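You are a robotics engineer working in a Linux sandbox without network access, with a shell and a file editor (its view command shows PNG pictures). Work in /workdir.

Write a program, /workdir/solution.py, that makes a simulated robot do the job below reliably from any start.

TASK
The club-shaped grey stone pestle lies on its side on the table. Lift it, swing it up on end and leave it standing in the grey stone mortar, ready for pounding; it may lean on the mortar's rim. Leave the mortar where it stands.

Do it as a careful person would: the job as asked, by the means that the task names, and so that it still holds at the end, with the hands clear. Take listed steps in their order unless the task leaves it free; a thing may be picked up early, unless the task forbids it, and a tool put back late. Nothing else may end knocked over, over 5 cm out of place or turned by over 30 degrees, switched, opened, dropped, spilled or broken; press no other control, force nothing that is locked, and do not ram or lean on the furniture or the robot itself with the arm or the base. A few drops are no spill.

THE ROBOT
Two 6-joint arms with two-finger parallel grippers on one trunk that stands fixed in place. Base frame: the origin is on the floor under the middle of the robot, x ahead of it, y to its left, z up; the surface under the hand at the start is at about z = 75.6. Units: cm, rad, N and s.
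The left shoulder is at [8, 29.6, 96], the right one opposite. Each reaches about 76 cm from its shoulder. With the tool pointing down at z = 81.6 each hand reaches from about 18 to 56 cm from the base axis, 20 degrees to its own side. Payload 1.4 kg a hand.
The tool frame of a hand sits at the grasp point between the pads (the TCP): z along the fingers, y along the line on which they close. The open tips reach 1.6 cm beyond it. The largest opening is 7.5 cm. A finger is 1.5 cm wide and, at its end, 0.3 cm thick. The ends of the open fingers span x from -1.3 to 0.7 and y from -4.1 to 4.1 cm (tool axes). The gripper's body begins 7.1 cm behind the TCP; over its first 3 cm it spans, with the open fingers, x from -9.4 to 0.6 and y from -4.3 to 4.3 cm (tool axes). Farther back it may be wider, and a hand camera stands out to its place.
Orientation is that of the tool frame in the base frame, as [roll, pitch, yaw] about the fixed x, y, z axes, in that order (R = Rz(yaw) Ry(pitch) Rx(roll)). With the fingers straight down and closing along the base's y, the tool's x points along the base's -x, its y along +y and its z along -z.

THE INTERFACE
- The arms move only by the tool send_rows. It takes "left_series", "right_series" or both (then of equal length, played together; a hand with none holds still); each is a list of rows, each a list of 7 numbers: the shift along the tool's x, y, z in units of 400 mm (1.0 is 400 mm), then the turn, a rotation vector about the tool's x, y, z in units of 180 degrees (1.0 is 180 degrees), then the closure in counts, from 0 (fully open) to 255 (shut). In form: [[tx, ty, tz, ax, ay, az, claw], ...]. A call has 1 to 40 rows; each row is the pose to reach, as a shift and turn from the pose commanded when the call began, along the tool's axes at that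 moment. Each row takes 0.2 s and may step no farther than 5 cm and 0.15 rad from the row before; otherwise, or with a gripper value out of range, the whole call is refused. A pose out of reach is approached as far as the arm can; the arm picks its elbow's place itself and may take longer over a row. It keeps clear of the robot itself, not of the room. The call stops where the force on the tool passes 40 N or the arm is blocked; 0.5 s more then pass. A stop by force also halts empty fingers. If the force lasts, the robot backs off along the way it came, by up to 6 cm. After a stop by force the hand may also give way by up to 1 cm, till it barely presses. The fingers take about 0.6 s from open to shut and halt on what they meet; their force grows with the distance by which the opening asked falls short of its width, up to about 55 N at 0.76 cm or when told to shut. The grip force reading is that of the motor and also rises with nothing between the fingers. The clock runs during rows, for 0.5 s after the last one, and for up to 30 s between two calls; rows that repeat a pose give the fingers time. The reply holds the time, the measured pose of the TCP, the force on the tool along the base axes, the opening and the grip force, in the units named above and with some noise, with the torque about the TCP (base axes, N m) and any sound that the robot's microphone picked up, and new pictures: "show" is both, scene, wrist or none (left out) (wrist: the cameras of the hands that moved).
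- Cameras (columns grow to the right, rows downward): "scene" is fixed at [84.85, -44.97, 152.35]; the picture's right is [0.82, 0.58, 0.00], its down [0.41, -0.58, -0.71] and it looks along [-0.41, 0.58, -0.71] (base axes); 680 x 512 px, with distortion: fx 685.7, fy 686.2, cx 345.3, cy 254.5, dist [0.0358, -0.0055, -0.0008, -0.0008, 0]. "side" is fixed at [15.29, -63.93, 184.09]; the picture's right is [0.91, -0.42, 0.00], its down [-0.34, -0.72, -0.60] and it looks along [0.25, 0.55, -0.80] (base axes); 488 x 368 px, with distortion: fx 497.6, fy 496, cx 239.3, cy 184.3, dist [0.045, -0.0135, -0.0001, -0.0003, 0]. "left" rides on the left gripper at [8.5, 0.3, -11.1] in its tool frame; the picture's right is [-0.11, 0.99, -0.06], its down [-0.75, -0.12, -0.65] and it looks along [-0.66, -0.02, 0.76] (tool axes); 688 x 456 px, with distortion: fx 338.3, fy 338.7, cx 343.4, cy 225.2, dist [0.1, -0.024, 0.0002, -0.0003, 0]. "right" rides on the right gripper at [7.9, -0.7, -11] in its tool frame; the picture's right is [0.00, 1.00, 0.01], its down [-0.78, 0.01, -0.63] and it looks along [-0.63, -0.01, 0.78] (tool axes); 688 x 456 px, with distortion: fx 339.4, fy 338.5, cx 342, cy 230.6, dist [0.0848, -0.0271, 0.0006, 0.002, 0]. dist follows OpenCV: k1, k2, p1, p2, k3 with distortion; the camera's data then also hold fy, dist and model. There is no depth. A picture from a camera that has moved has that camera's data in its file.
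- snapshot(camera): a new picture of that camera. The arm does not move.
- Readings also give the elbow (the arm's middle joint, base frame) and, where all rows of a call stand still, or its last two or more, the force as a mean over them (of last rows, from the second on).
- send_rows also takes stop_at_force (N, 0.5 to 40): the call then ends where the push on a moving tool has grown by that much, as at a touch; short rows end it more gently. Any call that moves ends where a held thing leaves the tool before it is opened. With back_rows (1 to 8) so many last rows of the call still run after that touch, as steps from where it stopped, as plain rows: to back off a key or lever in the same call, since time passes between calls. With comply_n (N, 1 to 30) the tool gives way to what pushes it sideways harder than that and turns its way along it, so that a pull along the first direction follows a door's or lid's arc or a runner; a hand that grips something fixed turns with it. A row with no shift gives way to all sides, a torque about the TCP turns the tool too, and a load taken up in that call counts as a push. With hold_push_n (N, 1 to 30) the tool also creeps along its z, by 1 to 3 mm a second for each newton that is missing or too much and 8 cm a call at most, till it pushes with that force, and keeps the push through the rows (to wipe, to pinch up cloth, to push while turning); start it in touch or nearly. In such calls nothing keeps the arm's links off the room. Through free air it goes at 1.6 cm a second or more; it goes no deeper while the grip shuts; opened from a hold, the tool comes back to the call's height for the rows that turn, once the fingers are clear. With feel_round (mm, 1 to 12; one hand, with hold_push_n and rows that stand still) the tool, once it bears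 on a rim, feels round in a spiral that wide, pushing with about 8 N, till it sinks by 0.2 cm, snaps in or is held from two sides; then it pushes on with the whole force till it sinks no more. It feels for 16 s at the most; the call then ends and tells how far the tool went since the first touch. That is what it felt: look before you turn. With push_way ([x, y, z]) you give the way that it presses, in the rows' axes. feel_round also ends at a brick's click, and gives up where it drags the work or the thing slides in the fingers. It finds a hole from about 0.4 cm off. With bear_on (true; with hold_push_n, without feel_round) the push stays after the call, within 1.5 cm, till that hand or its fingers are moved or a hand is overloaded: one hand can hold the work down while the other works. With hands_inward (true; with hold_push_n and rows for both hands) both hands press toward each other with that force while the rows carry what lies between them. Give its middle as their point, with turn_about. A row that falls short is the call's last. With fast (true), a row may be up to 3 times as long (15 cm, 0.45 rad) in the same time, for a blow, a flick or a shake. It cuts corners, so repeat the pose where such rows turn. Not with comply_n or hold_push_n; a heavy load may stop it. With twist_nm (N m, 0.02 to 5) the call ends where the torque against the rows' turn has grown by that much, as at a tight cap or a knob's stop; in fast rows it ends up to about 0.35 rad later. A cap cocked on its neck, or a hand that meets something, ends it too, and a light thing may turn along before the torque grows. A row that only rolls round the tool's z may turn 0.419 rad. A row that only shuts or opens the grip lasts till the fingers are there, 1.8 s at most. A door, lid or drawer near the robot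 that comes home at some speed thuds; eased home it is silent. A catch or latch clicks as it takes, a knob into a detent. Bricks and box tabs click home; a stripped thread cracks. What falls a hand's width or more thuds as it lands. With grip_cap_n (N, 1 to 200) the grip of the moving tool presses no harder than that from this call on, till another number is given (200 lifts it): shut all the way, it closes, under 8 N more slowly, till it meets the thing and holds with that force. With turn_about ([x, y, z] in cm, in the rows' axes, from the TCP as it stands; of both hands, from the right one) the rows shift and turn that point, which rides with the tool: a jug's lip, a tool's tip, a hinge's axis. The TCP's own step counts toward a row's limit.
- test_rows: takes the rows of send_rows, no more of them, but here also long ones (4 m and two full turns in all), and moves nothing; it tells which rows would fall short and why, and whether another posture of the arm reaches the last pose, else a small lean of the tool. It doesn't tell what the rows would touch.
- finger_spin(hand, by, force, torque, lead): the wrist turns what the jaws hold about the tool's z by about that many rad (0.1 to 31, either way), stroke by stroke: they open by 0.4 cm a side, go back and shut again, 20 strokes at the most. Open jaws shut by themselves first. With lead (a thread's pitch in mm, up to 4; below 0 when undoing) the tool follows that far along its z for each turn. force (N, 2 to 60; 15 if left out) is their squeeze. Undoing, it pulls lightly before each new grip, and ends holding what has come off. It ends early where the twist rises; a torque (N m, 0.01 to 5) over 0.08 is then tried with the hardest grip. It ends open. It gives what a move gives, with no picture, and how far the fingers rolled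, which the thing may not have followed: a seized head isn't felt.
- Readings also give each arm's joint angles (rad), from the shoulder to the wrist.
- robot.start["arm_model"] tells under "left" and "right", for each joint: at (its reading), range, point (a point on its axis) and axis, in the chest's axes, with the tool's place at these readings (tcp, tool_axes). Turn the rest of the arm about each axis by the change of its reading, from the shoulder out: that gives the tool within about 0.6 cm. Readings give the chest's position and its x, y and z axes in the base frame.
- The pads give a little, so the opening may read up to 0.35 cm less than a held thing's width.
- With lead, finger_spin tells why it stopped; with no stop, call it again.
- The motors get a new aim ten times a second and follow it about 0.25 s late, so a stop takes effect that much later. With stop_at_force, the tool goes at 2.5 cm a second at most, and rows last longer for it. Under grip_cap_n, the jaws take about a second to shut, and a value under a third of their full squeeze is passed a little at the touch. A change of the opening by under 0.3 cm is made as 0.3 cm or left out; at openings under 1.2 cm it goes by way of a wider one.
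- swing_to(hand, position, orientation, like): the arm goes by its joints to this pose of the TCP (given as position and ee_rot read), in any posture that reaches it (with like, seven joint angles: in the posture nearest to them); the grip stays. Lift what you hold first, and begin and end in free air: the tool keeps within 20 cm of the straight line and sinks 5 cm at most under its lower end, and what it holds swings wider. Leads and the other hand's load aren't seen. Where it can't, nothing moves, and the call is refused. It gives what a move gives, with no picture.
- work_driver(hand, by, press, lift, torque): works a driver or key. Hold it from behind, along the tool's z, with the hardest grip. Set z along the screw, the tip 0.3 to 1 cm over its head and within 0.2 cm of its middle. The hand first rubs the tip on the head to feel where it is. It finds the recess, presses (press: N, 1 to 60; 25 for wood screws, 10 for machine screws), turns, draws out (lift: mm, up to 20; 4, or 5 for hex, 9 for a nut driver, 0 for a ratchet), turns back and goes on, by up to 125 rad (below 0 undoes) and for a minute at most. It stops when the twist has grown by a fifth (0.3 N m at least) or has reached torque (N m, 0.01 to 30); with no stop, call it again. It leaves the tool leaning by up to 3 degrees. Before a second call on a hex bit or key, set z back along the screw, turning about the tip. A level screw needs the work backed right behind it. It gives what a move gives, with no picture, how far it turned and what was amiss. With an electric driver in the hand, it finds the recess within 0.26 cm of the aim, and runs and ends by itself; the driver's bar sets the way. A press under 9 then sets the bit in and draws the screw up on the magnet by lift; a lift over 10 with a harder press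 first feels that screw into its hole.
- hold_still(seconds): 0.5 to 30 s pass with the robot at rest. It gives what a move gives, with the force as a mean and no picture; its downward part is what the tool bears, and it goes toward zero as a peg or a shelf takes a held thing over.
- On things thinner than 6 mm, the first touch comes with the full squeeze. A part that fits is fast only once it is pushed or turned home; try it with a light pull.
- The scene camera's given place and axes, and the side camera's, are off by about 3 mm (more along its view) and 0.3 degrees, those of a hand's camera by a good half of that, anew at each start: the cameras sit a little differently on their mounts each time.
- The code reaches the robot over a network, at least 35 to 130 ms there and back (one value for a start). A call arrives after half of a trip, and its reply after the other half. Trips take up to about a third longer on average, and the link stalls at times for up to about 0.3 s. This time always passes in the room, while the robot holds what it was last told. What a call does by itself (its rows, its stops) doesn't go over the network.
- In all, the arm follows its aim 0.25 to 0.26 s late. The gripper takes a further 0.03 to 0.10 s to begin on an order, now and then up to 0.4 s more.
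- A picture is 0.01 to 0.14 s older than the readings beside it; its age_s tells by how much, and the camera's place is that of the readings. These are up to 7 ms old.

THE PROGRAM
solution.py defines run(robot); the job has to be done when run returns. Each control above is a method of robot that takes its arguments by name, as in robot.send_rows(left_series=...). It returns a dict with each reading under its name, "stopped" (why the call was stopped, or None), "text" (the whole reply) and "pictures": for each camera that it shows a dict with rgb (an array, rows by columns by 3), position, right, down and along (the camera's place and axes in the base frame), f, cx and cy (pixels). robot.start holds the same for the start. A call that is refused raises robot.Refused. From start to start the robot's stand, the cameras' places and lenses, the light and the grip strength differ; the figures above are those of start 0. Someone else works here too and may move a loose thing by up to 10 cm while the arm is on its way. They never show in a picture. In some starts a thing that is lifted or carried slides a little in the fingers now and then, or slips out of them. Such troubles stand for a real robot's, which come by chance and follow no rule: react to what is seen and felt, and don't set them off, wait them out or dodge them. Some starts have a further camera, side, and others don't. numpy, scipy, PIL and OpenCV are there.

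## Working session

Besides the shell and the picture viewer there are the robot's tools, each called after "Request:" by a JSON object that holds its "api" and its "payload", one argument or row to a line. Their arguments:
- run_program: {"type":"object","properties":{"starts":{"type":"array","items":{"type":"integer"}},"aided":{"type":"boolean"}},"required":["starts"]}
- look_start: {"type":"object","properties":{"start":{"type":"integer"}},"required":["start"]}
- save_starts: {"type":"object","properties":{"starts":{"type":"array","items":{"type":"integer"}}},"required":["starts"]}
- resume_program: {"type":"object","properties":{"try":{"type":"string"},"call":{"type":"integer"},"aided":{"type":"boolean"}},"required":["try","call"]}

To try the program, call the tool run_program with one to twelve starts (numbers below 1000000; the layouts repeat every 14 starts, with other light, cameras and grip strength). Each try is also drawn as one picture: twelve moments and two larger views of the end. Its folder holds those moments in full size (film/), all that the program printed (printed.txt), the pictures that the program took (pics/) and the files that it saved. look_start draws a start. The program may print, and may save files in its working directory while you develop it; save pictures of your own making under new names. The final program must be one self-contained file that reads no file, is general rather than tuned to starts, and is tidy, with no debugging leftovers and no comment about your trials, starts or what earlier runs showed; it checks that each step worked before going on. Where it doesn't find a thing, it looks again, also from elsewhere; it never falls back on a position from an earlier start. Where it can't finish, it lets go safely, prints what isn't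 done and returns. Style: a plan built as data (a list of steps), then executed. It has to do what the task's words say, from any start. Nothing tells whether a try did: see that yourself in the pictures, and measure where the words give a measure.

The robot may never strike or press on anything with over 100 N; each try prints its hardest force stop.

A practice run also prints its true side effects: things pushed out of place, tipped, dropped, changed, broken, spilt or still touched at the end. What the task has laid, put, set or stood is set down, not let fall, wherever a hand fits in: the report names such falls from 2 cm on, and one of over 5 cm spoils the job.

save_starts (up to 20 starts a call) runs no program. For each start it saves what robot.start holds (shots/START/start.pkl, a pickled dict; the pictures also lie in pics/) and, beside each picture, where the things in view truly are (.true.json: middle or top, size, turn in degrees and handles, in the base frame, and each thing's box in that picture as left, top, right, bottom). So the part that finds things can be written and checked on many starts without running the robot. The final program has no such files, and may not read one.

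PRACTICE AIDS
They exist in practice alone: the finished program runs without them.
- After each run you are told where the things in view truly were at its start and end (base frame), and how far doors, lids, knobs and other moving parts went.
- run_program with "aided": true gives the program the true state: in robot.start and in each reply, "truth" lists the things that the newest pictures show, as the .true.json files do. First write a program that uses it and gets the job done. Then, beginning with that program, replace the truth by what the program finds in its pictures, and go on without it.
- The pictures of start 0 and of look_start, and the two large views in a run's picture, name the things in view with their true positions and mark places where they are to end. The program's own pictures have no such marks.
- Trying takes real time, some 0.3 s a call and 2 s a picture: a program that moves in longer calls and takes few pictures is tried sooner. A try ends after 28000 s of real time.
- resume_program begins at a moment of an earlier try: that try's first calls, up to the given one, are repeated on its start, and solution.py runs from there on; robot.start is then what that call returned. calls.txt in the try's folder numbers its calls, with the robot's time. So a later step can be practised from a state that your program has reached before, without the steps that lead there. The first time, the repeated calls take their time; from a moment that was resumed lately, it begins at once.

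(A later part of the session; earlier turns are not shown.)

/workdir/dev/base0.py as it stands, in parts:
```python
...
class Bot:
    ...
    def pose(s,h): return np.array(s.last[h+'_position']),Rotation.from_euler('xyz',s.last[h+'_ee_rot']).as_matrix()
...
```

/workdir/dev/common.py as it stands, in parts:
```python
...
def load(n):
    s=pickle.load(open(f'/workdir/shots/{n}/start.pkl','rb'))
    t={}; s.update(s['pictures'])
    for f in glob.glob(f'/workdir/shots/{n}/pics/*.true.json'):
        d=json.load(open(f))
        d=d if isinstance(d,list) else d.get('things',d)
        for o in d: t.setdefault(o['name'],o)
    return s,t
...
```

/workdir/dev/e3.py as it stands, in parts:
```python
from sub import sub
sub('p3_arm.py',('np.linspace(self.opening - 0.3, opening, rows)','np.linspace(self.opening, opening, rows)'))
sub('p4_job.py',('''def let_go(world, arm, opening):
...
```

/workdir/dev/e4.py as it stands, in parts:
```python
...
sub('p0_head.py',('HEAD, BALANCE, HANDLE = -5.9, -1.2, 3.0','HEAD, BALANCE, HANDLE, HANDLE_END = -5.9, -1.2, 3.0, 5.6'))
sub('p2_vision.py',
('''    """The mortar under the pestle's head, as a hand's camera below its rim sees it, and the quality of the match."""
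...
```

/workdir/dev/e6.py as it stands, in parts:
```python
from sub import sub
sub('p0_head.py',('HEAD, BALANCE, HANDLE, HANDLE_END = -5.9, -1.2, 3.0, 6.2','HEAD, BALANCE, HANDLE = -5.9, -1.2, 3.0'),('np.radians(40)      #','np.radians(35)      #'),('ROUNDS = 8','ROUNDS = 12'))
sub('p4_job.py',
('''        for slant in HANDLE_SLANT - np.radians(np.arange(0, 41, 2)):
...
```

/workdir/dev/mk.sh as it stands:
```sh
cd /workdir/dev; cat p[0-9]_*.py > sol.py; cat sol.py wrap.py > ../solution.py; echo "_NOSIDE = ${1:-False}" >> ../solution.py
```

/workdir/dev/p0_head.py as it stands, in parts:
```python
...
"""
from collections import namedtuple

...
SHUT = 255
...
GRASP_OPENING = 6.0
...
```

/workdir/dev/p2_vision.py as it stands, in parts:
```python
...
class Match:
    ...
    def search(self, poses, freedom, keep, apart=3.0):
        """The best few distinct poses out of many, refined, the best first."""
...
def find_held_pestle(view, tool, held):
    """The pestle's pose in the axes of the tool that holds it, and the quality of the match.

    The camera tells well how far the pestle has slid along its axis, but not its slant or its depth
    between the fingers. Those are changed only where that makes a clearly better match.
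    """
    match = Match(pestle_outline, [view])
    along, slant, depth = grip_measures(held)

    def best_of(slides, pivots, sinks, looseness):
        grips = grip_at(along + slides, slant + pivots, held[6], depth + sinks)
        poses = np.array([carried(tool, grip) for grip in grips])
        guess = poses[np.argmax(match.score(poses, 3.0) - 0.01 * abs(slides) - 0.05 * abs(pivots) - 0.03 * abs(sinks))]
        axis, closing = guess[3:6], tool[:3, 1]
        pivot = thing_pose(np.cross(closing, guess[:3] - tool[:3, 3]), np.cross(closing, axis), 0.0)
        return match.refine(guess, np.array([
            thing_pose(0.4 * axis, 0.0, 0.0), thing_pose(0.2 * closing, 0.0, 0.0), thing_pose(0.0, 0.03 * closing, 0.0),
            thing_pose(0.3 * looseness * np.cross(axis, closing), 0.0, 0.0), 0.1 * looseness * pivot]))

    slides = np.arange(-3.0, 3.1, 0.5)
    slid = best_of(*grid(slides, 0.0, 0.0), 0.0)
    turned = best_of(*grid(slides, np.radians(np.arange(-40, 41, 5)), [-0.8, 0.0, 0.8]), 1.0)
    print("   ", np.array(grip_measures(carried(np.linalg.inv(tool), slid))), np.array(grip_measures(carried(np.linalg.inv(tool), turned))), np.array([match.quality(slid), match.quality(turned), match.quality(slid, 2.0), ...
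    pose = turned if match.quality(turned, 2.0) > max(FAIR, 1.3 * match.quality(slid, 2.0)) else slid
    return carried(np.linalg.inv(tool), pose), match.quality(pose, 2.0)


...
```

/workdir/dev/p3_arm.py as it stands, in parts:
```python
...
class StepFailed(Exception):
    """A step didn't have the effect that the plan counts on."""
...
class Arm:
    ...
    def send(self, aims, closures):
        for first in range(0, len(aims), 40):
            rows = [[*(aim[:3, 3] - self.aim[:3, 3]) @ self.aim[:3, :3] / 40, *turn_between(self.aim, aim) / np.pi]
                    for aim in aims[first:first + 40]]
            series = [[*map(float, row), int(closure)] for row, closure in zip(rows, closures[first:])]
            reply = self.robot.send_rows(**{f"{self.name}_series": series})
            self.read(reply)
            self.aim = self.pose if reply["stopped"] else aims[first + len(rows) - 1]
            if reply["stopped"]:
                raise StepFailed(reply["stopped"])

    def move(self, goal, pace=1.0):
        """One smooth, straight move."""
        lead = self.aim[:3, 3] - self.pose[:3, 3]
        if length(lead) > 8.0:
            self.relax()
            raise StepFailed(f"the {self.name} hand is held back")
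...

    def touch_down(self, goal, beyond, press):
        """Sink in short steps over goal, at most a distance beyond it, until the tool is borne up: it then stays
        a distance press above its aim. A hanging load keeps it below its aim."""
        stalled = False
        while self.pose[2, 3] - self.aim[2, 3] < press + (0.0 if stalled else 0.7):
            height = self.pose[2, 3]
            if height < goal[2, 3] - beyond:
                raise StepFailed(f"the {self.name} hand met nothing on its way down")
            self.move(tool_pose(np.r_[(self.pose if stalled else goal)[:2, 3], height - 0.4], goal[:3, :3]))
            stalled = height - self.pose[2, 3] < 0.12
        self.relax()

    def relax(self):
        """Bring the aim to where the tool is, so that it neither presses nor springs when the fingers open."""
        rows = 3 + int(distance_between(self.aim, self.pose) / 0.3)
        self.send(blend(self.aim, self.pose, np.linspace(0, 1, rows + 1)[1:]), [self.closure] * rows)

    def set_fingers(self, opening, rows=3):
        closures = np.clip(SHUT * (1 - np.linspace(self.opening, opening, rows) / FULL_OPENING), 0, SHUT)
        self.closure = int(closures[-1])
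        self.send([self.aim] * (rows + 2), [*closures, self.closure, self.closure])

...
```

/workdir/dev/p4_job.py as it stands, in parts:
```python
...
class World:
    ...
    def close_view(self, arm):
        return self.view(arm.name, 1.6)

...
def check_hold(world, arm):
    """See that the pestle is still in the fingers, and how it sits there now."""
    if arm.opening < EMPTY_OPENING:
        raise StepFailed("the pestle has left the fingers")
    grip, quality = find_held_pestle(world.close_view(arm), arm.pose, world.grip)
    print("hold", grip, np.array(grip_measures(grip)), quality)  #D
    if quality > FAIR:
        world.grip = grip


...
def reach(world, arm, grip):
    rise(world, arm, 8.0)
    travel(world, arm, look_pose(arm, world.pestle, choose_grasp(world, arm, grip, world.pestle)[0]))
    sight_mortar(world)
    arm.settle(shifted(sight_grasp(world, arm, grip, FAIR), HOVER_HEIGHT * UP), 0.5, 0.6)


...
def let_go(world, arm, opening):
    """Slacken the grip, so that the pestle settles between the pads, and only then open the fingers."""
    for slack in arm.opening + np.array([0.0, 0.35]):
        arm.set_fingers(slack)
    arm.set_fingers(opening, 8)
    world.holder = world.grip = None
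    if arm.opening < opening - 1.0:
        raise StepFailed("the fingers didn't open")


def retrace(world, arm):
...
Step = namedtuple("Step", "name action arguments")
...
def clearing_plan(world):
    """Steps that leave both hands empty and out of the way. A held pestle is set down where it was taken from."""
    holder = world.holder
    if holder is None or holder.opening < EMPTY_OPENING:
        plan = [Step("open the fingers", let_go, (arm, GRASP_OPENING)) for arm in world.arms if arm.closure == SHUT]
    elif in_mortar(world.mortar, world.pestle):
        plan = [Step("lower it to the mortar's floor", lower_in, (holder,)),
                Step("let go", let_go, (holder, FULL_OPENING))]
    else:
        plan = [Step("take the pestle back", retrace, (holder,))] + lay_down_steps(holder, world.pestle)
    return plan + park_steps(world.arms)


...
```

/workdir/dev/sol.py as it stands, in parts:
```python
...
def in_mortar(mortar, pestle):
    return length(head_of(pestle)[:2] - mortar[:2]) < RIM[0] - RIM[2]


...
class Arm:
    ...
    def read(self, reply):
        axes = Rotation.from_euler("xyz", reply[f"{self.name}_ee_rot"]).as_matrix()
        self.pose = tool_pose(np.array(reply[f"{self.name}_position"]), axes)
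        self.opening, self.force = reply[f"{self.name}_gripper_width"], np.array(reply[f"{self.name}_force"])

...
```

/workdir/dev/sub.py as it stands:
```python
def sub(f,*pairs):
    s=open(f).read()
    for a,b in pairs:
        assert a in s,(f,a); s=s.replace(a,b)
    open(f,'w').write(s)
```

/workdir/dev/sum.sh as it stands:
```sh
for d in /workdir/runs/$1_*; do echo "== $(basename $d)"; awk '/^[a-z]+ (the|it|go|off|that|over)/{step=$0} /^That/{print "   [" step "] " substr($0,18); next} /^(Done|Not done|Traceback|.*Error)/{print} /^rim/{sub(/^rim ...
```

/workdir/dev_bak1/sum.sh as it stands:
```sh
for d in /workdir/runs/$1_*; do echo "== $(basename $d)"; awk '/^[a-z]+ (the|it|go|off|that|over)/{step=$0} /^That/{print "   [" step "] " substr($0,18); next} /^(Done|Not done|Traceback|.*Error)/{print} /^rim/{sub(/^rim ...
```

Request:
{"api": "run_program", "payload": {
  "starts": [0,13,5,11],
  "aided": true
}}

```text
start 0: the program ran to its end; ended at 497 s after 247 calls; force stops 0; side effects: none; picture: runs/018_start0/film.png
truly, at the start (base frame, cm): pestle middle [57.8, 18.0, 77.3], turned -84.0 degrees; stone mortar middle [60.8, 1.6, 80.0], turned -76.0 degrees; spring roll middle [60.4, -21.4, 77.3], turned -123.0 degrees; spring roll middle [58.9, -18.0, 77.3], turned -130.0 degrees; dinner plate middle [62.3, -21.3, 76.6], turned -125.0 degrees; spring roll middle [63.7, -21.9, 77.3], turned -126.0 degrees; spring roll middle [65.7, -24.6, 77.3], turned -119.0 degrees; spring roll wrapper middle [69.6, -51.1, 77.3], its own corners [[59.8, -44.2, 77.3], [62.7, -60.9, 77.3], [79.4, -58.1, 77.3], [76.5, -41.3, 77.3]], 100% lying open; rolling board middle [69.6, -51.1, 76.5], turned -84.0 degrees; garlic clove middle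 [70.4, -5.9, 76.0], turned -53.0 degrees
truly, at the end (base frame, cm): pestle middle [60.9, -0.9, 85.3], turned 29.0 degrees; stone mortar middle [64.3, 1.5, 80.0], turned -93.0 degrees; spring roll middle [58.9, -18.0, 77.3], turned -130.0 degrees; spring roll middle [60.4, -21.4, 77.3], turned -123.0 degrees

start 13: the program ran to its end; ended at 322 s after 204 calls; force stops 0; side effects: none; picture: runs/018_start13/film.png
truly, at the start (base frame, cm): pestle middle [64.9, 14.0, 77.1], turned -87.0 degrees; stone mortar middle [67.2, -1.7, 79.8], turned -89.0 degrees; spring roll middle [65.8, -24.8, 77.1], turned -118.0 degrees; spring roll middle [68.0, -27.8, 77.1], turned -111.0 degrees; dinner plate middle [69.8, -27.4, 76.4], turned -113.0 degrees; spring roll middle [71.3, -27.6, 77.1], turned -114.0 degrees; spring roll middle [73.8, -29.9, 77.1], turned -107.0 degrees; garlic clove middle [76.1, -10.6, 75.8], turned -57.0 degrees; spring roll wrapper middle [72.7, -55.7, 77.1], its own corners [[63.3, -48.2, 77.1], [65.3, -65.1, 77.1], [82.2, -63.2, 77.1], [80.2, -46.3, 77.1]], 100% lying open; rolling board middle [72.7, -55.7, 76.2], turned -87.0 degrees
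truly, at the end (base frame, cm): pestle middle [63.4, 0.2, 85.0], turned 32.0 degrees; stone mortar middle [67.1, -1.5, 79.8], turned -89.0 degrees

start 5: the program ran to its end; ended at 256 s after 147 calls; force stops 1, the hardest at 40 N; side effects: none; picture: runs/018_start5/film.png
truly, at the start (base frame, cm): pestle middle [63.0, 1.7, 77.3], turned -96.0 degrees; stone mortar middle [61.6, -12.8, 80.0], turned -94.0 degrees
truly, at the end (base frame, cm): pestle middle [58.9, -9.9, 84.8], turned -110.0 degrees; stone mortar middle [61.6, -12.8, 80.0], turned -94.0 degrees; spring roll middle [58.2, -36.7, 77.3], turned -155.0 degrees; spring roll middle [58.2, -40.4, 77.3], turned -148.0 degrees; dinner plate middle [59.9, -41.2, 76.6], turned -150.0 degrees; spring roll middle [61.0, -42.3, 77.3], turned -151.0 degrees

start 11: the program ran to its end; ended at 282 s after 173 calls; force stops 0; side effects: none; picture: runs/018_start11/film.png
truly, at the start (base frame, cm): pestle middle [64.3, 6.9, 78.0], turned -88.0 degrees; stone mortar middle [65.8, -8.0, 80.7], turned -75.0 degrees; spring roll middle [65.2, -32.3, 78.0], turned -63.0 degrees; spring roll middle [68.9, -32.2, 78.0], turned -56.0 degrees; dinner plate middle [69.6, -30.5, 77.3], turned -58.0 degrees; spring roll middle [70.7, -29.4, 78.0], turned -59.0 degrees; spring roll middle [74.0, -28.6, 78.0], turned -52.0 degrees; garlic clove middle [75.5, -17.7, 76.7], turned -57.0 degrees; mango chunk middle [81.1, 18.4, 78.2], turned 127.0 degrees
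truly, at the end (base frame, cm): pestle middle [62.0, -9.8, 85.9], turned 139.0 degrees; stone mortar middle [65.8, -8.0, 80.7], turned -75.0 degrees
```

```bash
cd /workdir/dev && for d in ../runs/018_*; do echo $d; sed -n '/^see that/,$p' $d/out.txt | grep -E "^(That|Trace|.*Error|end grip|grip \[|hold|rim|Done|Not|      T [0-9]+ (left|right))" | sed -E 's/^ +//; s/^(hold|rim) \[[^]]*\]/\1/; s/(0\.[0-9]{2})[0-9]+/\1/; s/[][,]//g; s/ +/ /g' | uniq | cut -c1-110; done
```

```text
../runs/018_start0
That didn't work: the pestle doesn't stand in the mortar
T 129 left 58.6 2.5 83.6 -122.0 52 60.8 1.6 80.0
T 132 right 58.6 2.5 83.6 -122.0 52 60.8 1.6 80.0
end grip left 5. -1.06 -0. 
T 137 left 58.6 2.5 83.6 -122.0 52 60.8 1.6 80.0
rim 0.71 -1.2 45.77 -1.54
T 139 left 58.6 2.5 83.6 -122.0 52 60.8 1.6 80.0
rim 0.69 0.52 47.64 -0.04
grip 4.99 -1.07 -0.01 2.76 2.69
T 145 left 58.2 2.6 85.9 -121.0 50 60.8 1.6 80.0
hold 3.21 -1.67 -0.76 0.47
That didn't work: the left hand is held back
T 180 right 35.2 9.8 77.3 -95.0 92 64.3 1.5 80.0
T 183 right 35.2 9.8 77.3 -95.0 92 64.3 1.5 80.0
grip 2.47 -0.45 0.4 2.69 2.76
T 192 right 34.9 10.3 80.2 -101.0 90 64.3 1.5 80.0
hold 2.94 -0.45 0.4 0.47
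T 197 right 39.7 8.7 88.4 30.0 21 64.3 1.5 80.0
hold 2.93 -0.45 0.4 0.40
T 200 right 39.3 9.1 96.1 32.0 19 64.3 1.5 80.0
hold 2.93 -0.45 0.4 0.40
T 205 right 62.6 0.6 95.9 30.0 14 64.3 1.5 80.0
hold 3. -0.45 0.4 0.46
T 223 right 63.6 0.7 85.5 29.0 15 64.3 1.5 80.0
rim 0.55 3.55 14.74 0.16
T 228 right 61.5 -0.6 85.4 29.0 19 64.3 1.5 80.0
rim 0.54 1.28 18.03 0.12
Done: the pestle stands in the mortar and leans by 20 degrees.
../runs/018_start11
That didn't work: the pestle doesn't stand in the mortar
end grip right 5.8 -0.44 -0. 
T 111 right 64.2 -5.9 84.4 -124.0 51 65.8 -8.0 80.7
rim 0.57 -1.64 48.92 -3.15
T 114 right 64.2 -5.9 84.4 -124.0 51 65.8 -8.0 80.7
rim 0.81 -0.18 50.64 -0.41
grip 5.61 -0.44 -0.03 2.87 2.67
T 122 right 63.1 -7.4 86.7 163.0 49 65.8 -8.0 80.7
hold 4.19 -0.44 -0.03 0.40
T 140 right 64.3 -9.1 86.2 139.0 15 65.8 -8.0 80.7
rim 0.56 1.47 15.43 -0.19
T 144 right 63.7 -9.1 86.1 141.0 19 65.8 -8.0 80.7
rim 0.54 0.87 16.89 -0.5 
Done: the pestle stands in the mortar and leans by 27 degrees.
../runs/018_start13
That didn't work: the pestle doesn't stand in the mortar
end grip left 3.4 -0.86 0. 
T 143 left 64.1 0.3 84.3 35.0 39 67.2 -1.7 79.8
rim 0.67 -0.35 40.94 0.88
T 146 left 64.1 0.3 84.3 35.0 39 67.2 -1.7 79.8
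rim 0.62 0.42 39.54 -0.17
grip 3.34 -0.86 -0.1 2.72 2.74
T 153 left 63.8 -0.4 86.9 37.0 40 67.2 -1.7 79.8
hold 2.52 -0.86 -0.1 0.26
T 179 left 65.6 -0.9 85.1 32.0 21 67.2 -1.7 79.8
rim 0.33 2.73 19.48 -0.34
T 183 left 63.6 0.1 85.1 32.0 21 67.2 -1.7 79.8
rim 0.37 0.57 19.91 -0.32
Done: the pestle stands in the mortar and leans by 25 degrees.
../runs/018_start5
```

```bash
cd /workdir/dev && export OMP_NUM_THREADS=1; sed -n '/T 145 left/,/T 180/p' ../runs/018_start0/out.txt | sed -E 's/^ +//; s/[][,]//g; s/ +/ /g' | cut -c1-130 | head -28; echo; grep -B9 -A14 -m1 "^That" ../runs/018_start5/out.txt | sed -E 's/^ +//; s/[][,]//g; s/ +/ /g' | cut -c1-230; sh sum.sh 018 | grep -A6 start5
```

```text
T 145 left 58.2 2.6 85.9 -121.0 50 60.8 1.6 80.0
 4.66 -1.07 -0.01 3.21 -1.67 -0.76 0.39 0.61 0.32 0.47
hold 0.46 -0.11 3.17 0.09 0.01 -1. 0.97 3.21 -1.67 -0.76 0.4735632135759626
lower it to the mortar's floor
. 146 lower_in/move 268.7 l 56.56 2.13 90.47 lead 6.56 -1.73 1.87 F -14.6 5.9 1.5 2.69 
. 147 lower_in/move 273.7 l 58.17 1.93 88.55 lead 4.95 -1.53 3.79 F -13.2 5.5 1.4 2.69 
. 148 lower_in/move 274.9 l 58.1 1.71 88.54 lead 5.02 -1.31 3.8 F -13.0 5.4 3.0 2.69 
. 149 lower_in/touch_down/move 276.0 l 58.08 1.63 88.53 lead 8.76 -1.83 3.41 F -8.4 4.8 -1.0 2.69 
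. 150 lower_in/touch_down/move/relax 284.6 l 56.33 1.62 92.35 lead 1.75 0.01 -3.82 F 3.9 -1.8 -4.4 2.66 
. 151 lower_in/touch_down/move/relax 291.4 l 54.18 1.26 96.29 lead 3.9 0.37 -7.76 F 4.2 -2.2 -4.7 2.62 
That didn't work: the left hand is held back
lower it to the mortar's floor
. 152 lower_in/move/relax 300.0 l 54.54 5.8 97.53 lead -0.36 -4.54 -1.24 F 4.2 -1.4 -3.8 2.62 
. 153 lower_in/move/relax 306.5 l 54.75 9.77 96.78 lead -0.57 -8.51 -0.49 F 4.2 -1.1 -6.2 2.55 
That didn't work: the left hand is held back
lower it to the mortar's floor
. 154 lower_in/move/relax 307.3 l 54.75 9.77 96.78 lead 0. 0. 0. F 3.5 -1.0 -5.1 2.55 
. 155 lower_in/move/relax 308.3 l 54.73 9.88 96.68 lead 0.02 -0.11 0.1 F 4.1 -1.6 -6.3 2.55 
That didn't work: the left hand is held back
lower it to the mortar's floor
. 156 lower_in/move 310.1 l 54.66 9.77 96.46 lead 7.19 -8.77 -9.23 F -1.6 1.1 -3.7 2.55 
. 157 lower_in/move 310.9 l 54.66 9.77 96.47 lead 7.19 -8.77 -9.24 F -0.9 0.2 -4.1 2.55 
. 158 lower_in/touch_down/relax 319.4 l 45.16 11.87 102.66 lead 9.5 -2.1 -6.19 F 4.9 -1.9 -5.6 2.55 
. 159 lower_in/touch_down/relax 322.2 l 42.37 12.46 104.31 lead 12.29 -2.69 -7.84 F 4.0 -1.4 -4.2 2.55 
let go
. 160 let_go/set_fingers 323.8 l 42.21 12.49 106.64 lead 12.45 -2.72 -10.17 F -0.4 0.5 -1.9 2.55 thud
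. 161 let_go/set_fingers 325.4 l 42.22 12.48 106.79 lead 12.44 -2.71 -10.32 F -0.5 -1.0 -3.0 2.97 
. 162 let_go/set_fingers 328.1 l 42.23 12.48 106.79 lead 12.43 -2.71 -10.32 F -0.6 -0.7 -2.7 7.46 

grip -1.73 0.74 0.28 3.45 3.35
lift the pestle
. 25 lift/settle/move 47.9 l 60.13 0.82 78.94 lead 1.27 -0.78 3.27 F -10.2 6.0 -3.5 3.35 
. 26 lift/settle/move 49.7 l 61.87 -0.05 83.3 lead 0.89 -0.46 2.29 F 7.0 -3.9 -1.9 3.4 
T 27 left 62.6 1.1 77.3 -96.0 92 61.6 -12.8 80.0
-0.65 0.74 0.28 -1.31 0.82 0.39 0.16 0.37 0.12 0.26
hold -0.29 0.13 0.64 -0.74 0.04 0.67 1.01 -0.65 0.74 0.28 0.12419323690216538
carry the pestle nearer
. 28 carry/travel/settle/move 50.4 l 62.19 -0.23 83.93 lead -16.17 4.27 -0.51 F 1.4 -1.1 -1.8 0.0 stopped in row 1 (left hand): the held thing left the tool; the commanded pose is now the measured one 
That didn't work: stopped in row 1 (left hand): the held thing left the tool; the commanded pose is now the measured one
open the fingers
. 29 let_go/set_fingers 52.0 l 62.09 -0.23 83.74 lead 0.1 0. 0.19 F 0.1 -0.2 0.7 0.0 
. 30 let_go/set_fingers 53.8 l 62.07 -0.26 83.73 lead 0.12 0.03 0.2 F -2.0 1.5 0.8 0.4 
. 31 let_go/set_fingers 56.6 l 62.12 -0.26 83.61 lead 0.07 0.03 0.32 F 5.7 -2.6 0.3 5.99 
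draw the left hand back
. 32 park/rise/settle/move 59.0 l 61.96 -0.34 89.26 lead 0.23 0.11 0.82 F -3.2 0.9 -2.1 5.99 
. 33 park/travel/settle/move 65.1 l 22.5 31.45 95.79 lead -0.27 0.17 0.03 F 2.6 -1.3 1.8 5.99 
draw the right hand back
find the mortar and the pestle
T 34 scene 62.6 1.1 77.3 -96.0 92 61.6 -12.8 80.0
T 35 side 62.6 1.1 77.3 -96.0 92 61.6 -12.8 80.0
survey None 61.25 -12.83 76.62 0. 0. 1. 1. 1.16748101009005 62.2 1.07 78.16 1. -0.08 -0.04 1. 
fetch left -1.2 0.79 0. 46. 7.5 78.35 0.5 0.87 -0.04 1. left
draw the right hand back
== 018_start5
   [carry the pestle nearer]  stopped in row 1 (left hand): the held thing left the tool; the commanded pose is now the measured one
   [let go]  stopped in row 2 (left hand): the force on the tool passed its limit at 40 N (the readings are from after the stop); the commanded pose i
Done: the pestle stands in the mortar and leans by 35 degrees.
      T 147 side [[58.9, -9.9, 84.8], -110.0, 36] [61.6, -12.8, 80.0]
```

```bash
cd /workdir/dev && export OMP_NUM_THREADS=1; python - <<'EOF'
import pickle,re,glob,collections
L=pickle.load(open('../runs/018_start0/log.pkl','rb'))
for i in (146,147,149,150,151,156):
    r=L[i][1]; print(i,r['left_joint angles'],[l[:420] for l in r['text'].split('\n') if not re.match(r'(left_|right_|time|chest)',l)])
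print(list(r.keys()))
C=collections.Counter()
for d in sorted(glob.glob('../runs/01[1268]_*')):
    for tag,r,_ in pickle.load(open(d+'/log.pkl','rb'))[1:]:
        for l in r['text'].split('\n'):
            if not re.match(r'(left_|right_|time|chest|.*truth|.*\.png)',l): C[(re.sub(r'-?\d+\.?\d*','#',l)[:110], tag.split('/')[0] if 'short' in l or 'reach' in l else '')]+=1
for k,v in C.most_common(25): print(v,k)
EOF
grep -B12 -A6 "^That.*force on" ../runs/018_start5/out.txt | sed -E 's/^ +//; s/[][,]//g; s/ +/ /g' | cut -c1-130
```

```text
146 [0.489, 0.59, 0.0, 1.932, -0.578, 1.292, -1.051] ["left joints allow a turn about the tool's z of: [0.873, -3.142]"]
147 [0.489, 0.663, 0.0, 1.765, -0.188, 1.318, -2.012] ['left hand out of reach, approached as far as the arm can: row 22 (row 22: joint 6 at its end (1 is at the shoulder); short by 0.2 cm and 0.087 rad)', "left joints allow a turn about the tool's z of: [0.0, -4.189]"]
149 [0.504, 0.665, 0.0, 1.756, -0.176, 1.358, -2.019] ['left hand out of reach, approached as far as the arm can: row 3 (row 3: joint 6 at its end (1 is at the shoulder); short by 0.4 cm and 0.087 rad)', "left joints allow a turn about the tool's z of: [0.0, -4.189]"]
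150 [0.419, 0.565, 0.0, 1.817, -0.382, 1.04, -0.881] ["left joints allow a turn about the tool's z of: [1.047, -2.967]"]
151 [0.374, 0.522, 0.0, 1.974, -0.819, 1.016, 0.124] ["left joints allow a turn about the tool's z of: [2.094, -1.92]"]
156 [0.307, 0.461, 0.0, 2.285, -0.974, 1.534, 2.021] ['left hand out of reach, approached as far as the arm can: row 6 (row 6: joint 6 at its end (1 is at the shoulder); short by 0.5 cm and 0.07 rad)', "left joints allow a turn about the tool's z of: [4.014, 0.0]"]
['stopped', 'text', 'time', 'left_position', 'left_ee_rot', 'left_force', 'left_wrist_torque', 'left_gripper_width', 'left_grasp_force', 'left_joint angles', 'left_elbow', 'left hand out of reach, approached as far as the arm can', 'right_position', 'right_ee_rot', 'right_force', 'right_wrist_torque', 'right_gripper_width', 'right_grasp_force', 'right_joint angles', 'right_elbow', "left joints allow a turn about the tool's z of", 'chest position', 'chest axes', 'truth', 'pictures']
3176 ("left joints allow a turn about the tool's z of: [#, #]", '')
953 ('taken', '')
201 ("right joints allow a turn about the tool's z of: [#, #]", '')
22 ('stops so far: #, the hardest at # N', '')
15 ('stopped in row # (left hand): the held thing left the tool; the commanded pose is now the measured one', '')
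6 ('left hand out of reach, approached as far as the arm can: row # (row #: joint # at its end (# is at the should', 'lower_in')
4 ('left hand out of reach, approached as far as the arm can: row # (row #: joint # at its end (# is at the should', 'park')
1 ('heard: thud', '')
1 ("left hand out of reach, approached as far as the arm can: row # (row #: the arm would meet the robot's body; s", 'park')
1 ('stopped in row # (left hand): the force on the tool passed its limit at # N (the readings are from after the s', '')
. 115 lower_in/touch_down/move 197.5 l 59.0 -11.23 91.05 lead 0.72 -0.44 3.09 F -4.1 3.1 -0.6 2.66 
. 116 lower_in/touch_down/move 198.6 l 59.01 -11.31 91.0 lead 0.71 -0.36 2.74 F -2.5 1.5 -0.2 2.66 
. 117 lower_in/touch_down/move 199.8 l 59.12 -11.16 91.01 lead 0.6 -0.51 2.33 F -7.8 6.9 -1.7 2.66 
. 118 lower_in/touch_down/move 201.0 l 59.14 -11.31 90.97 lead 0.58 -0.36 1.97 F -5.6 3.8 0.0 2.66 
. 119 lower_in/touch_down/move 202.2 l 59.14 -11.41 90.92 lead 0.58 -0.26 1.62 F -9.2 6.8 1.9 2.66 
. 120 lower_in/touch_down/move 203.3 l 59.2 -11.42 90.93 lead 0.52 -0.25 1.21 F -5.2 4.0 -0.1 2.66 
. 121 lower_in/touch_down/move 204.6 l 59.28 -11.38 90.9 lead 0.44 -0.29 0.84 F -5.6 4.3 1.8 2.66 
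. 122 lower_in/touch_down/relax 206.3 l 59.3 -11.4 90.88 lead -0.02 0.02 0.02 F -3.7 2.9 0.7 2.66 
seat it near the rim
lean it on the rim
let go
. 123 let_go/set_fingers 207.3 l 59.31 -11.43 91.04 lead -0.03 0.05 -0.14 F 0.6 -0.2 0.4 3.67 stopped in row 2 (left hand): the fo
That didn't work: stopped in row 2 (left hand): the force on the tool passed its limit at 40 N (the readings are from after the st
take the pestle back
. 124 retrace/travel/settle/move 208.6 l 59.34 -11.41 91.07 lead -0.04 0.01 -0.19 F -0.8 0.2 0.1 2.66 
. 125 retrace/travel/settle/move 209.8 l 59.35 -11.4 91.07 lead -0.09 0.01 -0.38 F 0.2 -1.3 0.1 2.66 
. 126 retrace/travel/settle/move 211.0 l 59.29 -11.45 91.01 lead -0.08 0.06 -0.51 F 0.0 -0.4 1.0 2.66 
. 127 retrace/travel/settle/move 213.5 l 58.95 -11.13 98.46 lead -0.09 -0.04 1.68 F -4.7 3.7 -2.2 2.66 
. 128 retrace/travel/settle/move 214.9 l 59.06 -11.03 100.68 lead -0.21 -0.24 1.65 F 6.9 -4.3 -1.5 2.66 
```

```bash
cd /workdir/dev && export OMP_NUM_THREADS=1; sed -n '/ 128 retrace/,$p' ../runs/018_start5/out.txt | sed -E 's/^ +//; s/[][,]//g; s/ +/ /g' | cut -c1-150 | head -24; python - <<'EOF'
import pickle,re,glob,collections
for d in sorted(glob.glob('../runs/01[1268]_*')):
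    L=pickle.load(open(d+'/log.pkl','rb'))
    for i,(tag,r,_) in enumerate(L):
        for k in r:
            if 'out of reach' in k and not d.endswith('018_start0'): print(d[-11:],i,tag,r[k][-95:],r['left_position'],r['left_joint angles'],'from',L[i-1][1].get('left_position'),L[i-1][1].get('left_joint angles'))
r=pickle.load(open('../runs/018_start5/log.pkl','rb'))
for i in (122,123,124): print(r[i][1]['left_gripper_width'],r[i][1]['left_grasp_force'])
EOF
```

```text
. 128 retrace/travel/settle/move 214.9 l 59.06 -11.03 100.68 lead -0.21 -0.24 1.65 F 6.9 -4.3 -1.5 2.66 
. 129 retrace/travel/settle/move 219.3 l 42.25 4.48 101.59 lead -0.09 0.15 0.34 F 1.9 -2.6 0.0 2.66 
. 130 retrace/travel/settle/move 221.7 l 42.06 4.9 92.74 lead -0. 0.2 -0.51 F -0.1 -0.6 3.0 2.66 
. 131 retrace/travel/settle/move 230.3 l 48.16 11.29 80.95 lead 0.23 0.24 -0.64 F -7.0 -0.1 1.5 2.66 
. 132 retrace/travel/settle/move 231.9 l 48.36 11.48 80.67 lead 0.03 0.05 -0.36 F -4.3 -0.3 0.9 2.66 
T 133 left 58.9 -9.9 84.8 -110.0 36 61.6 -12.8 80.0
 2.72 -0.44 0.34 2.53 -0.7 0.45 0.12 0.1 0.07 0.05
hold 2.32 -0.21 1.48 -0.9 -0.02 -0.43 1. 2.72 -0.44 0.34 0.0685688374396971
lay the pestle down
. 134 lay_down/move 233.7 l 48.34 11.28 78.7 lead 0.17 -0.03 -0.35 F -1.6 -0.2 0.7 2.66 
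. 135 lay_down/touch_down/move 234.9 l 48.51 11.18 78.36 lead 0.14 -0.02 -0.41 F -8.8 0.1 2.4 2.66 
. 136 lay_down/touch_down/move 236.1 l 48.7 11.17 78.16 lead -0.08 0.01 -0.61 F -1.0 0.4 1.7 2.66 
. 137 lay_down/touch_down/move 237.3 l 48.58 11.24 77.8 lead -0.17 -0.04 -0.65 F 4.2 -0.9 1.2 2.66 
. 138 lay_down/touch_down/move 238.4 l 48.43 11.18 77.39 lead -0.12 -0.02 -0.64 F -2.9 1.1 2.5 2.66 
. 139 lay_down/touch_down/move 239.7 l 48.43 11.17 77.36 lead -0.07 0.01 -1.01 F -7.8 -0.2 2.5 2.66 
. 140 lay_down/touch_down/relax 241.4 l 48.54 11.24 77.45 lead -0.11 -0.07 -0.09 F 9.0 -0.6 -0.2 2.66 
let go
. 141 let_go/set_fingers 243.0 l 48.52 11.17 77.46 lead -0.09 0. -0.1 F 6.0 -0.3 1.2 2.66 
. 142 let_go/set_fingers 244.6 l 48.4 11.23 77.45 lead 0.03 -0.06 -0.09 F 5.4 -2.0 0.1 3.08 
. 143 let_go/set_fingers 247.3 l 47.96 11.39 77.54 lead 0.47 -0.22 -0.18 F 2.1 -0.1 1.5 6.03 
draw the left hand back
. 144 park/rise/settle/move 250.7 l 48.45 11.12 87.37 lead -0.02 0.05 1.03 F -4.1 -0.2 -2.3 6.05 
. 145 park/travel/settle/move 255.3 l 22.19 31.22 96.09 lead -0.21 0.34 -0.06 F 2.9 -0.8 1.1 6.05 
draw the right hand back
2.66 48.8
3.67 0.1
2.66 0.1
```

```bash
cd /workdir/dev && python - <<'EOF'
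import pickle,glob
for d in sorted(glob.glob('../runs/01[678]_*'))[:9]:
    L=pickle.load(open(d+'/log.pkl','rb')); o=[]
    for i,(tag,r,_) in enumerate(L):
        p=[x for x in L[:i] if 'left_gripper_width' in x[1]]
        if 'let_go' in tag and 'let_go' not in p[-1][0] and 1.5<p[-1][1]['left_gripper_width']<4: o.append('%.2f>%.2f(%.0f)'%(p[-1][1]['left_gripper_width'],r['left_gripper_width'],r['left_grasp_force']))
    print(d[-11:],*o)
EOF
cat > ../solution.py <<'EOF'
import numpy as np
def tr(rep):
    t=rep.get('truth') or []; t=t.get('things',[]) if isinstance(t,dict) else t
    return [[o[k] for k in ('centre','yaw','tilt')] for o in t if o['name']=='pestle']
def run(robot):
    r=robot.send_rows(left_series=[[0,0,0,0,0,0,164]]*5,show='wrist')
    print(r['time'],r['left_position'],r['left_force'],r['left_gripper_width'],r['left_grasp_force'],tr(r),r['stopped'])
EOF
```

```text
016_start11 2.94>3.06(6) 2.76>2.85(3) 2.79>2.85(3) 2.73>2.79(3) 2.64>2.85(11)
016_start14 3.36>3.45(6) 2.75>2.81(4) 2.78>2.87(5) 2.67>2.84(10)
016_start15 3.34>3.44(4) 2.72>2.77(3) 2.77>2.87(4) 2.70>2.85(8)
/016_start2 3.26>3.37(15) 2.74>2.81(3) 2.81>2.92(15)
/016_start4 3.39>3.45(4) 2.70>2.79(11) 2.73>2.82(11) 2.70>2.79(7) 2.70>2.70(53) 2.67>2.70(1) 2.64>2.64(0)
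/016_start7 3.33>3.42(5) 2.78>2.90(8) 2.78>2.87(5) 2.73>2.75(2)
/017_start0 3.36>3.46(5) 2.76>2.76(0) 2.69>2.69(0)
017_start10 3.25>3.36(6) 3.28>3.37(6) 2.67>2.67(0) 2.72>2.74(2)
/017_start3 3.33>3.40(5) 2.75>2.75(0)
```

Request:
{"api": "resume_program", "payload": {
  "try": "018_start5",
  "call": 122,
  "aided": true
}}

```text
start 5: the program ran to its end; ended at 207 s after 1 calls; force stops 1, the hardest at 40 N; side effects: pestle is still touched; picture: runs/019_start5/film.png
truly, at the start (base frame, cm): pestle middle [63.0, 1.7, 77.3], turned -96.0 degrees; stone mortar middle [61.6, -12.8, 80.0], turned -94.0 degrees
truly, at the end (base frame, cm): pestle middle [58.9, -10.3, 84.9], turned -110.0 degrees; stone mortar middle [61.6, -12.8, 80.0], turned -94.0 degrees; garlic clove middle [70.3, -24.3, 76.0], turned -66.0 degrees; spring roll middle [58.2, -36.7, 77.3], turned -155.0 degrees; mango chunk middle [80.8, 6.6, 77.5], turned 158.0 degrees; mango chunk middle [82.5, 4.4, 77.3], turned -83.0 degrees; small speckled bowl middle [82.3, 6.0, 78.2], turned -83.0 degrees; mango chunk middle [83.6, 7.0, 77.2], turned 38.0 degrees; spring roll middle [58.2, -40.4, 77.3], turned -148.0 degrees; dinner plate middle [59.9, -41.2, 76.6], turned -150.0 degrees; spring roll middle [61.0, -42.3, 77.3], turned -151.0 degrees; spring roll middle [61.7, -45.6, 77.3], turned -144.0 degrees
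207.3 [59.33, -11.46, 91.04] [0.9, -0.5, 0.3] 3.67 0.1 [[[58.9, -10.3, 84.9], -110.0, 34]] stopped in row 2 (left hand): the force on the tool passed its limit at 40 N (the readings are from after the stop); the commanded pose is now the measured one
```

```bash
cd /workdir/dev && export OMP_NUM_THREADS=1; cat > t9.py <<'EOF'
import re,glob,sys,numpy as np
n=0
for d in sorted(sum([glob.glob(f'/workdir/runs/{r}_*') for r in sys.argv[1:]],[])):
    L=open(d+'/out.txt').read().split('\n'); step=''
    for i,l in enumerate(L):
        if re.match(r'[a-z]+ (the|it) ',l): step=l
        if l.startswith('REL') or l.startswith('end grip'): break
        if l.startswith('hold'):
            v=[float(x) for x in re.findall(r'-?\d+\.?\d*',L[i-1])]; n+=1
            if v[9]>max(.36,1.2*v[8]): print(d[-11:],step[:12],v[:6],v[8:],L[i-2].split('[[')[-1][:34])
print(n)
EOF
python t9.py 011 012 016 017 018
```

```text
/011_start4 carry the pe [2.04, 0.53, -0.04, -1.13, 0.54, 1.3] [0.12, 0.46] 41.4, 14.6, 79.7], -37.0, 91] [60.
/011_start7 lift the pes [-0.83, 0.63, -0.12, -0.72, 0.54, -0.05] [0.15, 0.39] 62.3, 10.2, 79.8], -83.0, 92] [64.
/011_start7 carry the pe [-0.21, 0.63, -0.12, -0.88, 0.53, 0.03] [0.21, 0.43] 49.3, 11.5, 79.8], -16.0, 85] [64.
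012_start10 lift the pes [-0.48, 0.53, 0.16, -0.46, 0.47, -0.19] [0.23, 0.46] 58.2, 5.7, 81.3], -94.0, 92] [56.8
/012_start6 carry the pe [-0.19, 0.52, -0.01, -0.23, 0.49, -0.15] [0.35, 0.46] 51.8, 17.3, 80.5], -10.0, 91] [62.
/012_start8 lift the pes [-0.65, 0.58, -0.02, -0.91, 0.51, -0.09] [0.24, 0.42] 63.4, 17.0, 81.6], -83.0, 91] [65.
/012_start8 carry the pe [-0.59, 0.58, -0.02, -0.87, 0.51, 0.02] [0.3, 0.43] 51.9, 20.0, 81.0], -9.0, 90] [65.9
016_start14 lift the pes [-1.05, 0.32, -0.01, -1.02, 0.28, -0.22] [0.32, 0.42] 57.8, 18.0, 80.4], -84.0, 92] [60.
016_start14 carry the pe [-1.1, 0.32, -0.01, -1.1, 0.27, -0.19] [0.38, 0.5] 35.5, 23.0, 80.8], -9.0, 90] [60.8
/016_start2 carry the pe [-0.97, 0.68, -0.05, -1.43, 0.41, -1.02] [0.26, 0.37] 49.3, 13.7, 82.0], -22.0, 91] [67.
/016_start7 lift the pes [-0.51, 0.63, -0.05, -0.7, 0.55, -0.25] [0.15, 0.38] 62.5, 10.2, 79.7], -85.0, 91] [64.
/016_start7 carry the pe [-0.48, 0.63, -0.05, -1.06, 0.53, -0.01] [0.22, 0.45] 49.3, 11.5, 80.1], -17.0, 85] [64.
/017_start0 lift the pes [-1.24, 0.32, -0.04, -1.18, 0.28, -0.35] [0.29, 0.39] 57.9, 18.1, 80.9], -85.0, 91] [60.
/017_start0 carry the pe [-3.55, 0.32, -0.04, -1.24, 0.27, -0.38] [0.4, 0.54] 52.5, 20.2, 81.2], -10.0, 87] [60.
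017_start10 lift the pes [-0.63, 0.53, 0.2, -0.63, 0.46, -0.16] [0.22, 0.48] 58.4, 5.7, 81.5], -94.0, 91] [56.8
017_start10 lift the pes [-3.47, 0.47, -0.02, -0.92, 0.43, -0.27] [0.36, 0.56] 56.6, 6.1, 80.9], -131.0, 92] [56.
/017_start7 lift the pes [-0.37, 0.63, -0.06, -0.74, 0.52, -0.11] [0.14, 0.38] 62.4, 10.1, 79.8], -84.0, 91] [64.
/017_start7 carry the pe [-0.19, 0.63, -0.06, -0.77, 0.53, -0.06] [0.21, 0.46] 49.5, 11.3, 80.3], -16.0, 84] [64.
/018_start0 lift the pes [-1.3, 0.32, -0.01, -1.2, 0.29, -0.35] [0.3, 0.42] 57.6, 18.2, 80.3], -84.0, 92] [60.
/018_start0 carry the pe [-1.31, 0.32, -0.01, -1.22, 0.28, -0.37] [0.33, 0.51] 52.1, 19.9, 80.4], -9.0, 89] [60.8
018_start11 swing the pe [3.75, -0.44, 0.32, 3.77, -0.5, 0.49] [0.44, 0.54] 46.0, 9.3, 89.0], -125.0, 23] [65.
/018_start5 carry the pe [-0.2, 0.79, 0.34, -1.01, 0.57, -0.24] [0.1, 0.37] 46.3, 8.5, 80.6], -25.0, 83] [61.6
179
```

```bash
cd /workdir/dev && export OMP_NUM_THREADS=1 OPENBLAS_NUM_THREADS=1; cat > e7.py <<'EOF'
from sub import sub
sub('p0_head.py',('from collections import namedtuple','import re\nfrom collections import namedtuple'))
sub('p2_vision.py',('np.arange(-40, 41, 5)','np.arange(-25, 26, 5)'))
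sub('p3_arm.py',
('''            self.aim = self.pose if reply["stopped"] else aims[first + len(rows) - 1]
            if reply["stopped"]:
                raise StepFailed(reply["stopped"])
''','''            if reply["stopped"]:
                self.aim = self.pose
                raise StepFailed(reply["stopped"])
            fell_short = re.search(r"out of reach[^:]*: rows? (\\d+)", reply["text"])
            self.aim = aims[first + (int(fell_short[1]) if fell_short else len(rows)) - 1]
            if fell_short:
                raise StepFailed(f"the {self.name} arm is at the end of its reach")
'''),
('''        """Sink in short steps over goal, at most a distance beyond it, until the tool is borne up: it then stays
        a distance press above its aim. A hanging load keeps it below its aim."""''',
'''        """Sink in short steps until the tool is borne up, which has to be at goal's height, give or take leeway.
        It then stays a distance press above its aim, whereas a hanging load keeps it below."""'''),
('def touch_down(self, goal, beyond, press)','def touch_down(self, goal, leeway, press)'),
('goal[2, 3] - beyond','goal[2, 3] - leeway'),
('''            stalled = height - self.pose[2, 3] < 0.12
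        self.relax()
''','''            stalled = height - self.pose[2, 3] < 0.12
        self.relax()
        if self.pose[2, 3] > goal[2, 3] + leeway:
            raise StepFailed(f"the {self.name} hand met something too early on its way down")
'''))
sub('p4_job.py',
('''    grip, quality = find_held_pestle(world.close_view(arm), arm.pose, world.grip)
''','''    if in_mortar(world.mortar, world.pestle):  # the mortar hides it from the hand's camera
        return
    grip, quality = find_held_pestle(world.close_view(arm), arm.pose, world.grip)
'''),
('''    for slack in arm.opening + np.array([0.0, 0.35]):
        arm.set_fingers(slack)
    arm.set_fingers(opening, 8)
    world.holder = world.grip = None
''','''    world.holder = world.grip = None
    for slack in arm.opening + np.array([0.0, 0.35]):
        arm.set_fingers(slack)
    arm.set_fingers(opening, 8)
'''),
('''        plan = [Step("open the fingers", let_go, (arm, GRASP_OPENING)) for arm in world.arms if arm.closure == SHUT]
''','''        shut = [arm for arm in world.arms if arm.closure > SHUT / 3]
        plan = [Step("open the fingers", let_go, (arm, GRASP_OPENING)) for arm in shut]
'''))
EOF
python e7.py; sh mk.sh True; python -c "import sys; sys.path.insert(0,'..'); import solution"; grep -h "^felt" ../runs/01[1268]*/out.txt | wc -l; python - <<'EOF'
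import re,glob
# height at which touch_down ended relative to its start, per step
import collections
R=collections.defaultdict(list)
for f in glob.glob('/workdir/runs/01[12]_*/out.txt'):
    z0={}
    for l in open(f):
        m=re.match(r'\s+\. \d+ (\w+)/(\S+) \S+ . \[\S+ \S+ (\S+)\]',l)
        if m:
            if m[2]=='move': z0[m[1]]=float(m[3])
            if m[2]=='touch_down/relax': R[m[1]].append(round(z0[m[1]]-float(m[3]),1))
for k,v in R.items(): print(k,min(v),max(v))
EOF
```

```text
64
take 0.0 3.7
lay_down 0.7 2.5
lower_in 1.7 5.9
seat -0.1 0.1
```

Request:
{"api": "run_program", "payload": {
  "starts": [16,17,18,19,20,21],
  "aided": true
}}

```text
start 16: the program ran to its end; ended at 175 s after 104 calls; force stops 0; side effects: none; picture: runs/020_start16/film.png
truly, at the start (base frame, cm): pestle middle [65.1, 12.3, 78.6], turned -85.0 degrees; stone mortar middle [67.6, -4.3, 81.3], turned -67.0 degrees; spring roll middle [69.1, -21.9, 78.7], turned -129.0 degrees; spring roll middle [70.7, -25.3, 78.7], turned -122.0 degrees; dinner plate middle [72.6, -25.2, 78.0], turned -124.0 degrees; spring roll middle [74.1, -25.7, 78.7], turned -125.0 degrees; spring roll middle [76.1, -28.4, 78.7], turned -118.0 degrees; garlic clove middle [77.2, -11.9, 77.4], turned -54.0 degrees
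truly, at the end (base frame, cm): pestle middle [64.0, -2.1, 86.7], turned -118.0 degrees; stone mortar middle [67.5, -4.3, 81.3], turned -67.0 degrees

start 17: the program ran to its end; ended at 185 s after 114 calls; force stops 0; side effects: none; picture: runs/020_start17/film.png
truly, at the start (base frame, cm): pestle middle [61.2, -0.5, 77.3], turned -94.0 degrees; stone mortar middle [60.3, -17.2, 80.0], turned -76.0 degrees
truly, at the end (base frame, cm): pestle middle [56.9, -14.9, 85.3], turned -132.0 degrees; stone mortar middle [60.3, -17.2, 80.0], turned -76.0 degrees; spring roll middle [60.2, -36.5, 77.3], turned -108.0 degrees

start 18: the program ran to its end; ended at 183 s after 117 calls; force stops 0; side effects: none; picture: runs/020_start18/film.png
truly, at the start (base frame, cm): pestle middle [60.3, 6.7, 78.0], turned -87.0 degrees; stone mortar middle [60.7, -8.7, 80.7], turned -90.0 degrees; spring roll middle [68.3, -35.4, 78.0], turned -51.0 degrees; spring roll middle [71.9, -34.5, 78.0], turned -44.0 degrees; dinner plate middle [72.2, -32.7, 77.3], turned -46.0 degrees; spring roll middle [73.0, -31.3, 78.0], turned -47.0 degrees; garlic clove middle [71.9, -17.8, 76.7], turned -56.0 degrees; spring roll middle [76.1, -29.9, 78.0], turned -40.0 degrees; mango chunk middle [78.6, 15.3, 78.2], turned 161.0 degrees; small speckled bowl middle [80.1, 14.8, 78.9], turned -79.0 degrees
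truly, at the end (base frame, cm): pestle middle [57.0, -6.7, 86.1], turned -123.0 degrees; stone mortar middle [60.6, -8.7, 80.7], turned -91.0 degrees

start 19: the program ran to its end; ended at 190 s after 117 calls; force stops 0; side effects: none; picture: runs/020_start19/film.png
truly, at the start (base frame, cm): pestle middle [63.0, 1.7, 77.3], turned -96.0 degrees; stone mortar middle [61.6, -12.8, 80.0], turned -94.0 degrees
truly, at the end (base frame, cm): pestle middle [58.9, -9.7, 85.3], turned -105.0 degrees; stone mortar middle [61.6, -12.8, 80.0], turned -94.0 degrees; spring roll middle [58.2, -36.7, 77.3], turned -155.0 degrees; spring roll middle [58.2, -40.4, 77.3], turned -148.0 degrees; dinner plate middle [59.9, -41.2, 76.6], turned -150.0 degrees; spring roll middle [61.0, -42.3, 77.3], turned -151.0 degrees

start 20: the program ran to its end; ended at 277 s after 170 calls; force stops 0; side effects: none; picture: runs/020_start20/film.png
truly, at the start (base frame, cm): pestle middle [62.4, 17.7, 77.3], turned -85.0 degrees; stone mortar middle [62.8, 1.3, 80.0], turned -82.0 degrees; spring roll middle [74.9, -26.8, 77.3], turned -37.0 degrees; spring roll middle [78.2, -25.1, 77.3], turned -30.0 degrees; dinner plate middle [78.1, -23.2, 76.6], turned -32.0 degrees; spring roll middle [78.6, -21.7, 77.3], turned -33.0 degrees; spring roll wrapper middle [73.1, -51.7, 77.3], its own corners [[63.4, -44.6, 77.3], [66.0, -61.4, 77.3], [82.8, -58.8, 77.3], [80.2, -42.0, 77.3]], 100% lying open; rolling board middle [73.1, -51.7, 76.5], turned -85.0 degrees; garlic clove middle [74.7, -6.5, 76.0], turned -54.0 degrees; spring roll middle [81.2, -19.6, 77.3], turned -26.0 degrees
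truly, at the end (base frame, cm): pestle middle [59.2, 3.5, 85.3], turned -81.0 degrees; stone mortar middle [62.7, 1.4, 80.0], turned -81.0 degrees

start 21: the program ran to its end; ended at 175 s after 108 calls; force stops 0; side effects: none; picture: runs/020_start21/film.png
truly, at the start (base frame, cm): pestle middle [62.6, 10.5, 76.8], turned -85.0 degrees; stone mortar middle [64.9, -5.6, 79.5], turned -78.0 degrees
truly, at the end (base frame, cm): pestle middle [61.4, -3.4, 84.7], turned -96.0 degrees; stone mortar middle [64.9, -5.6, 79.5], turned -78.0 degrees
```

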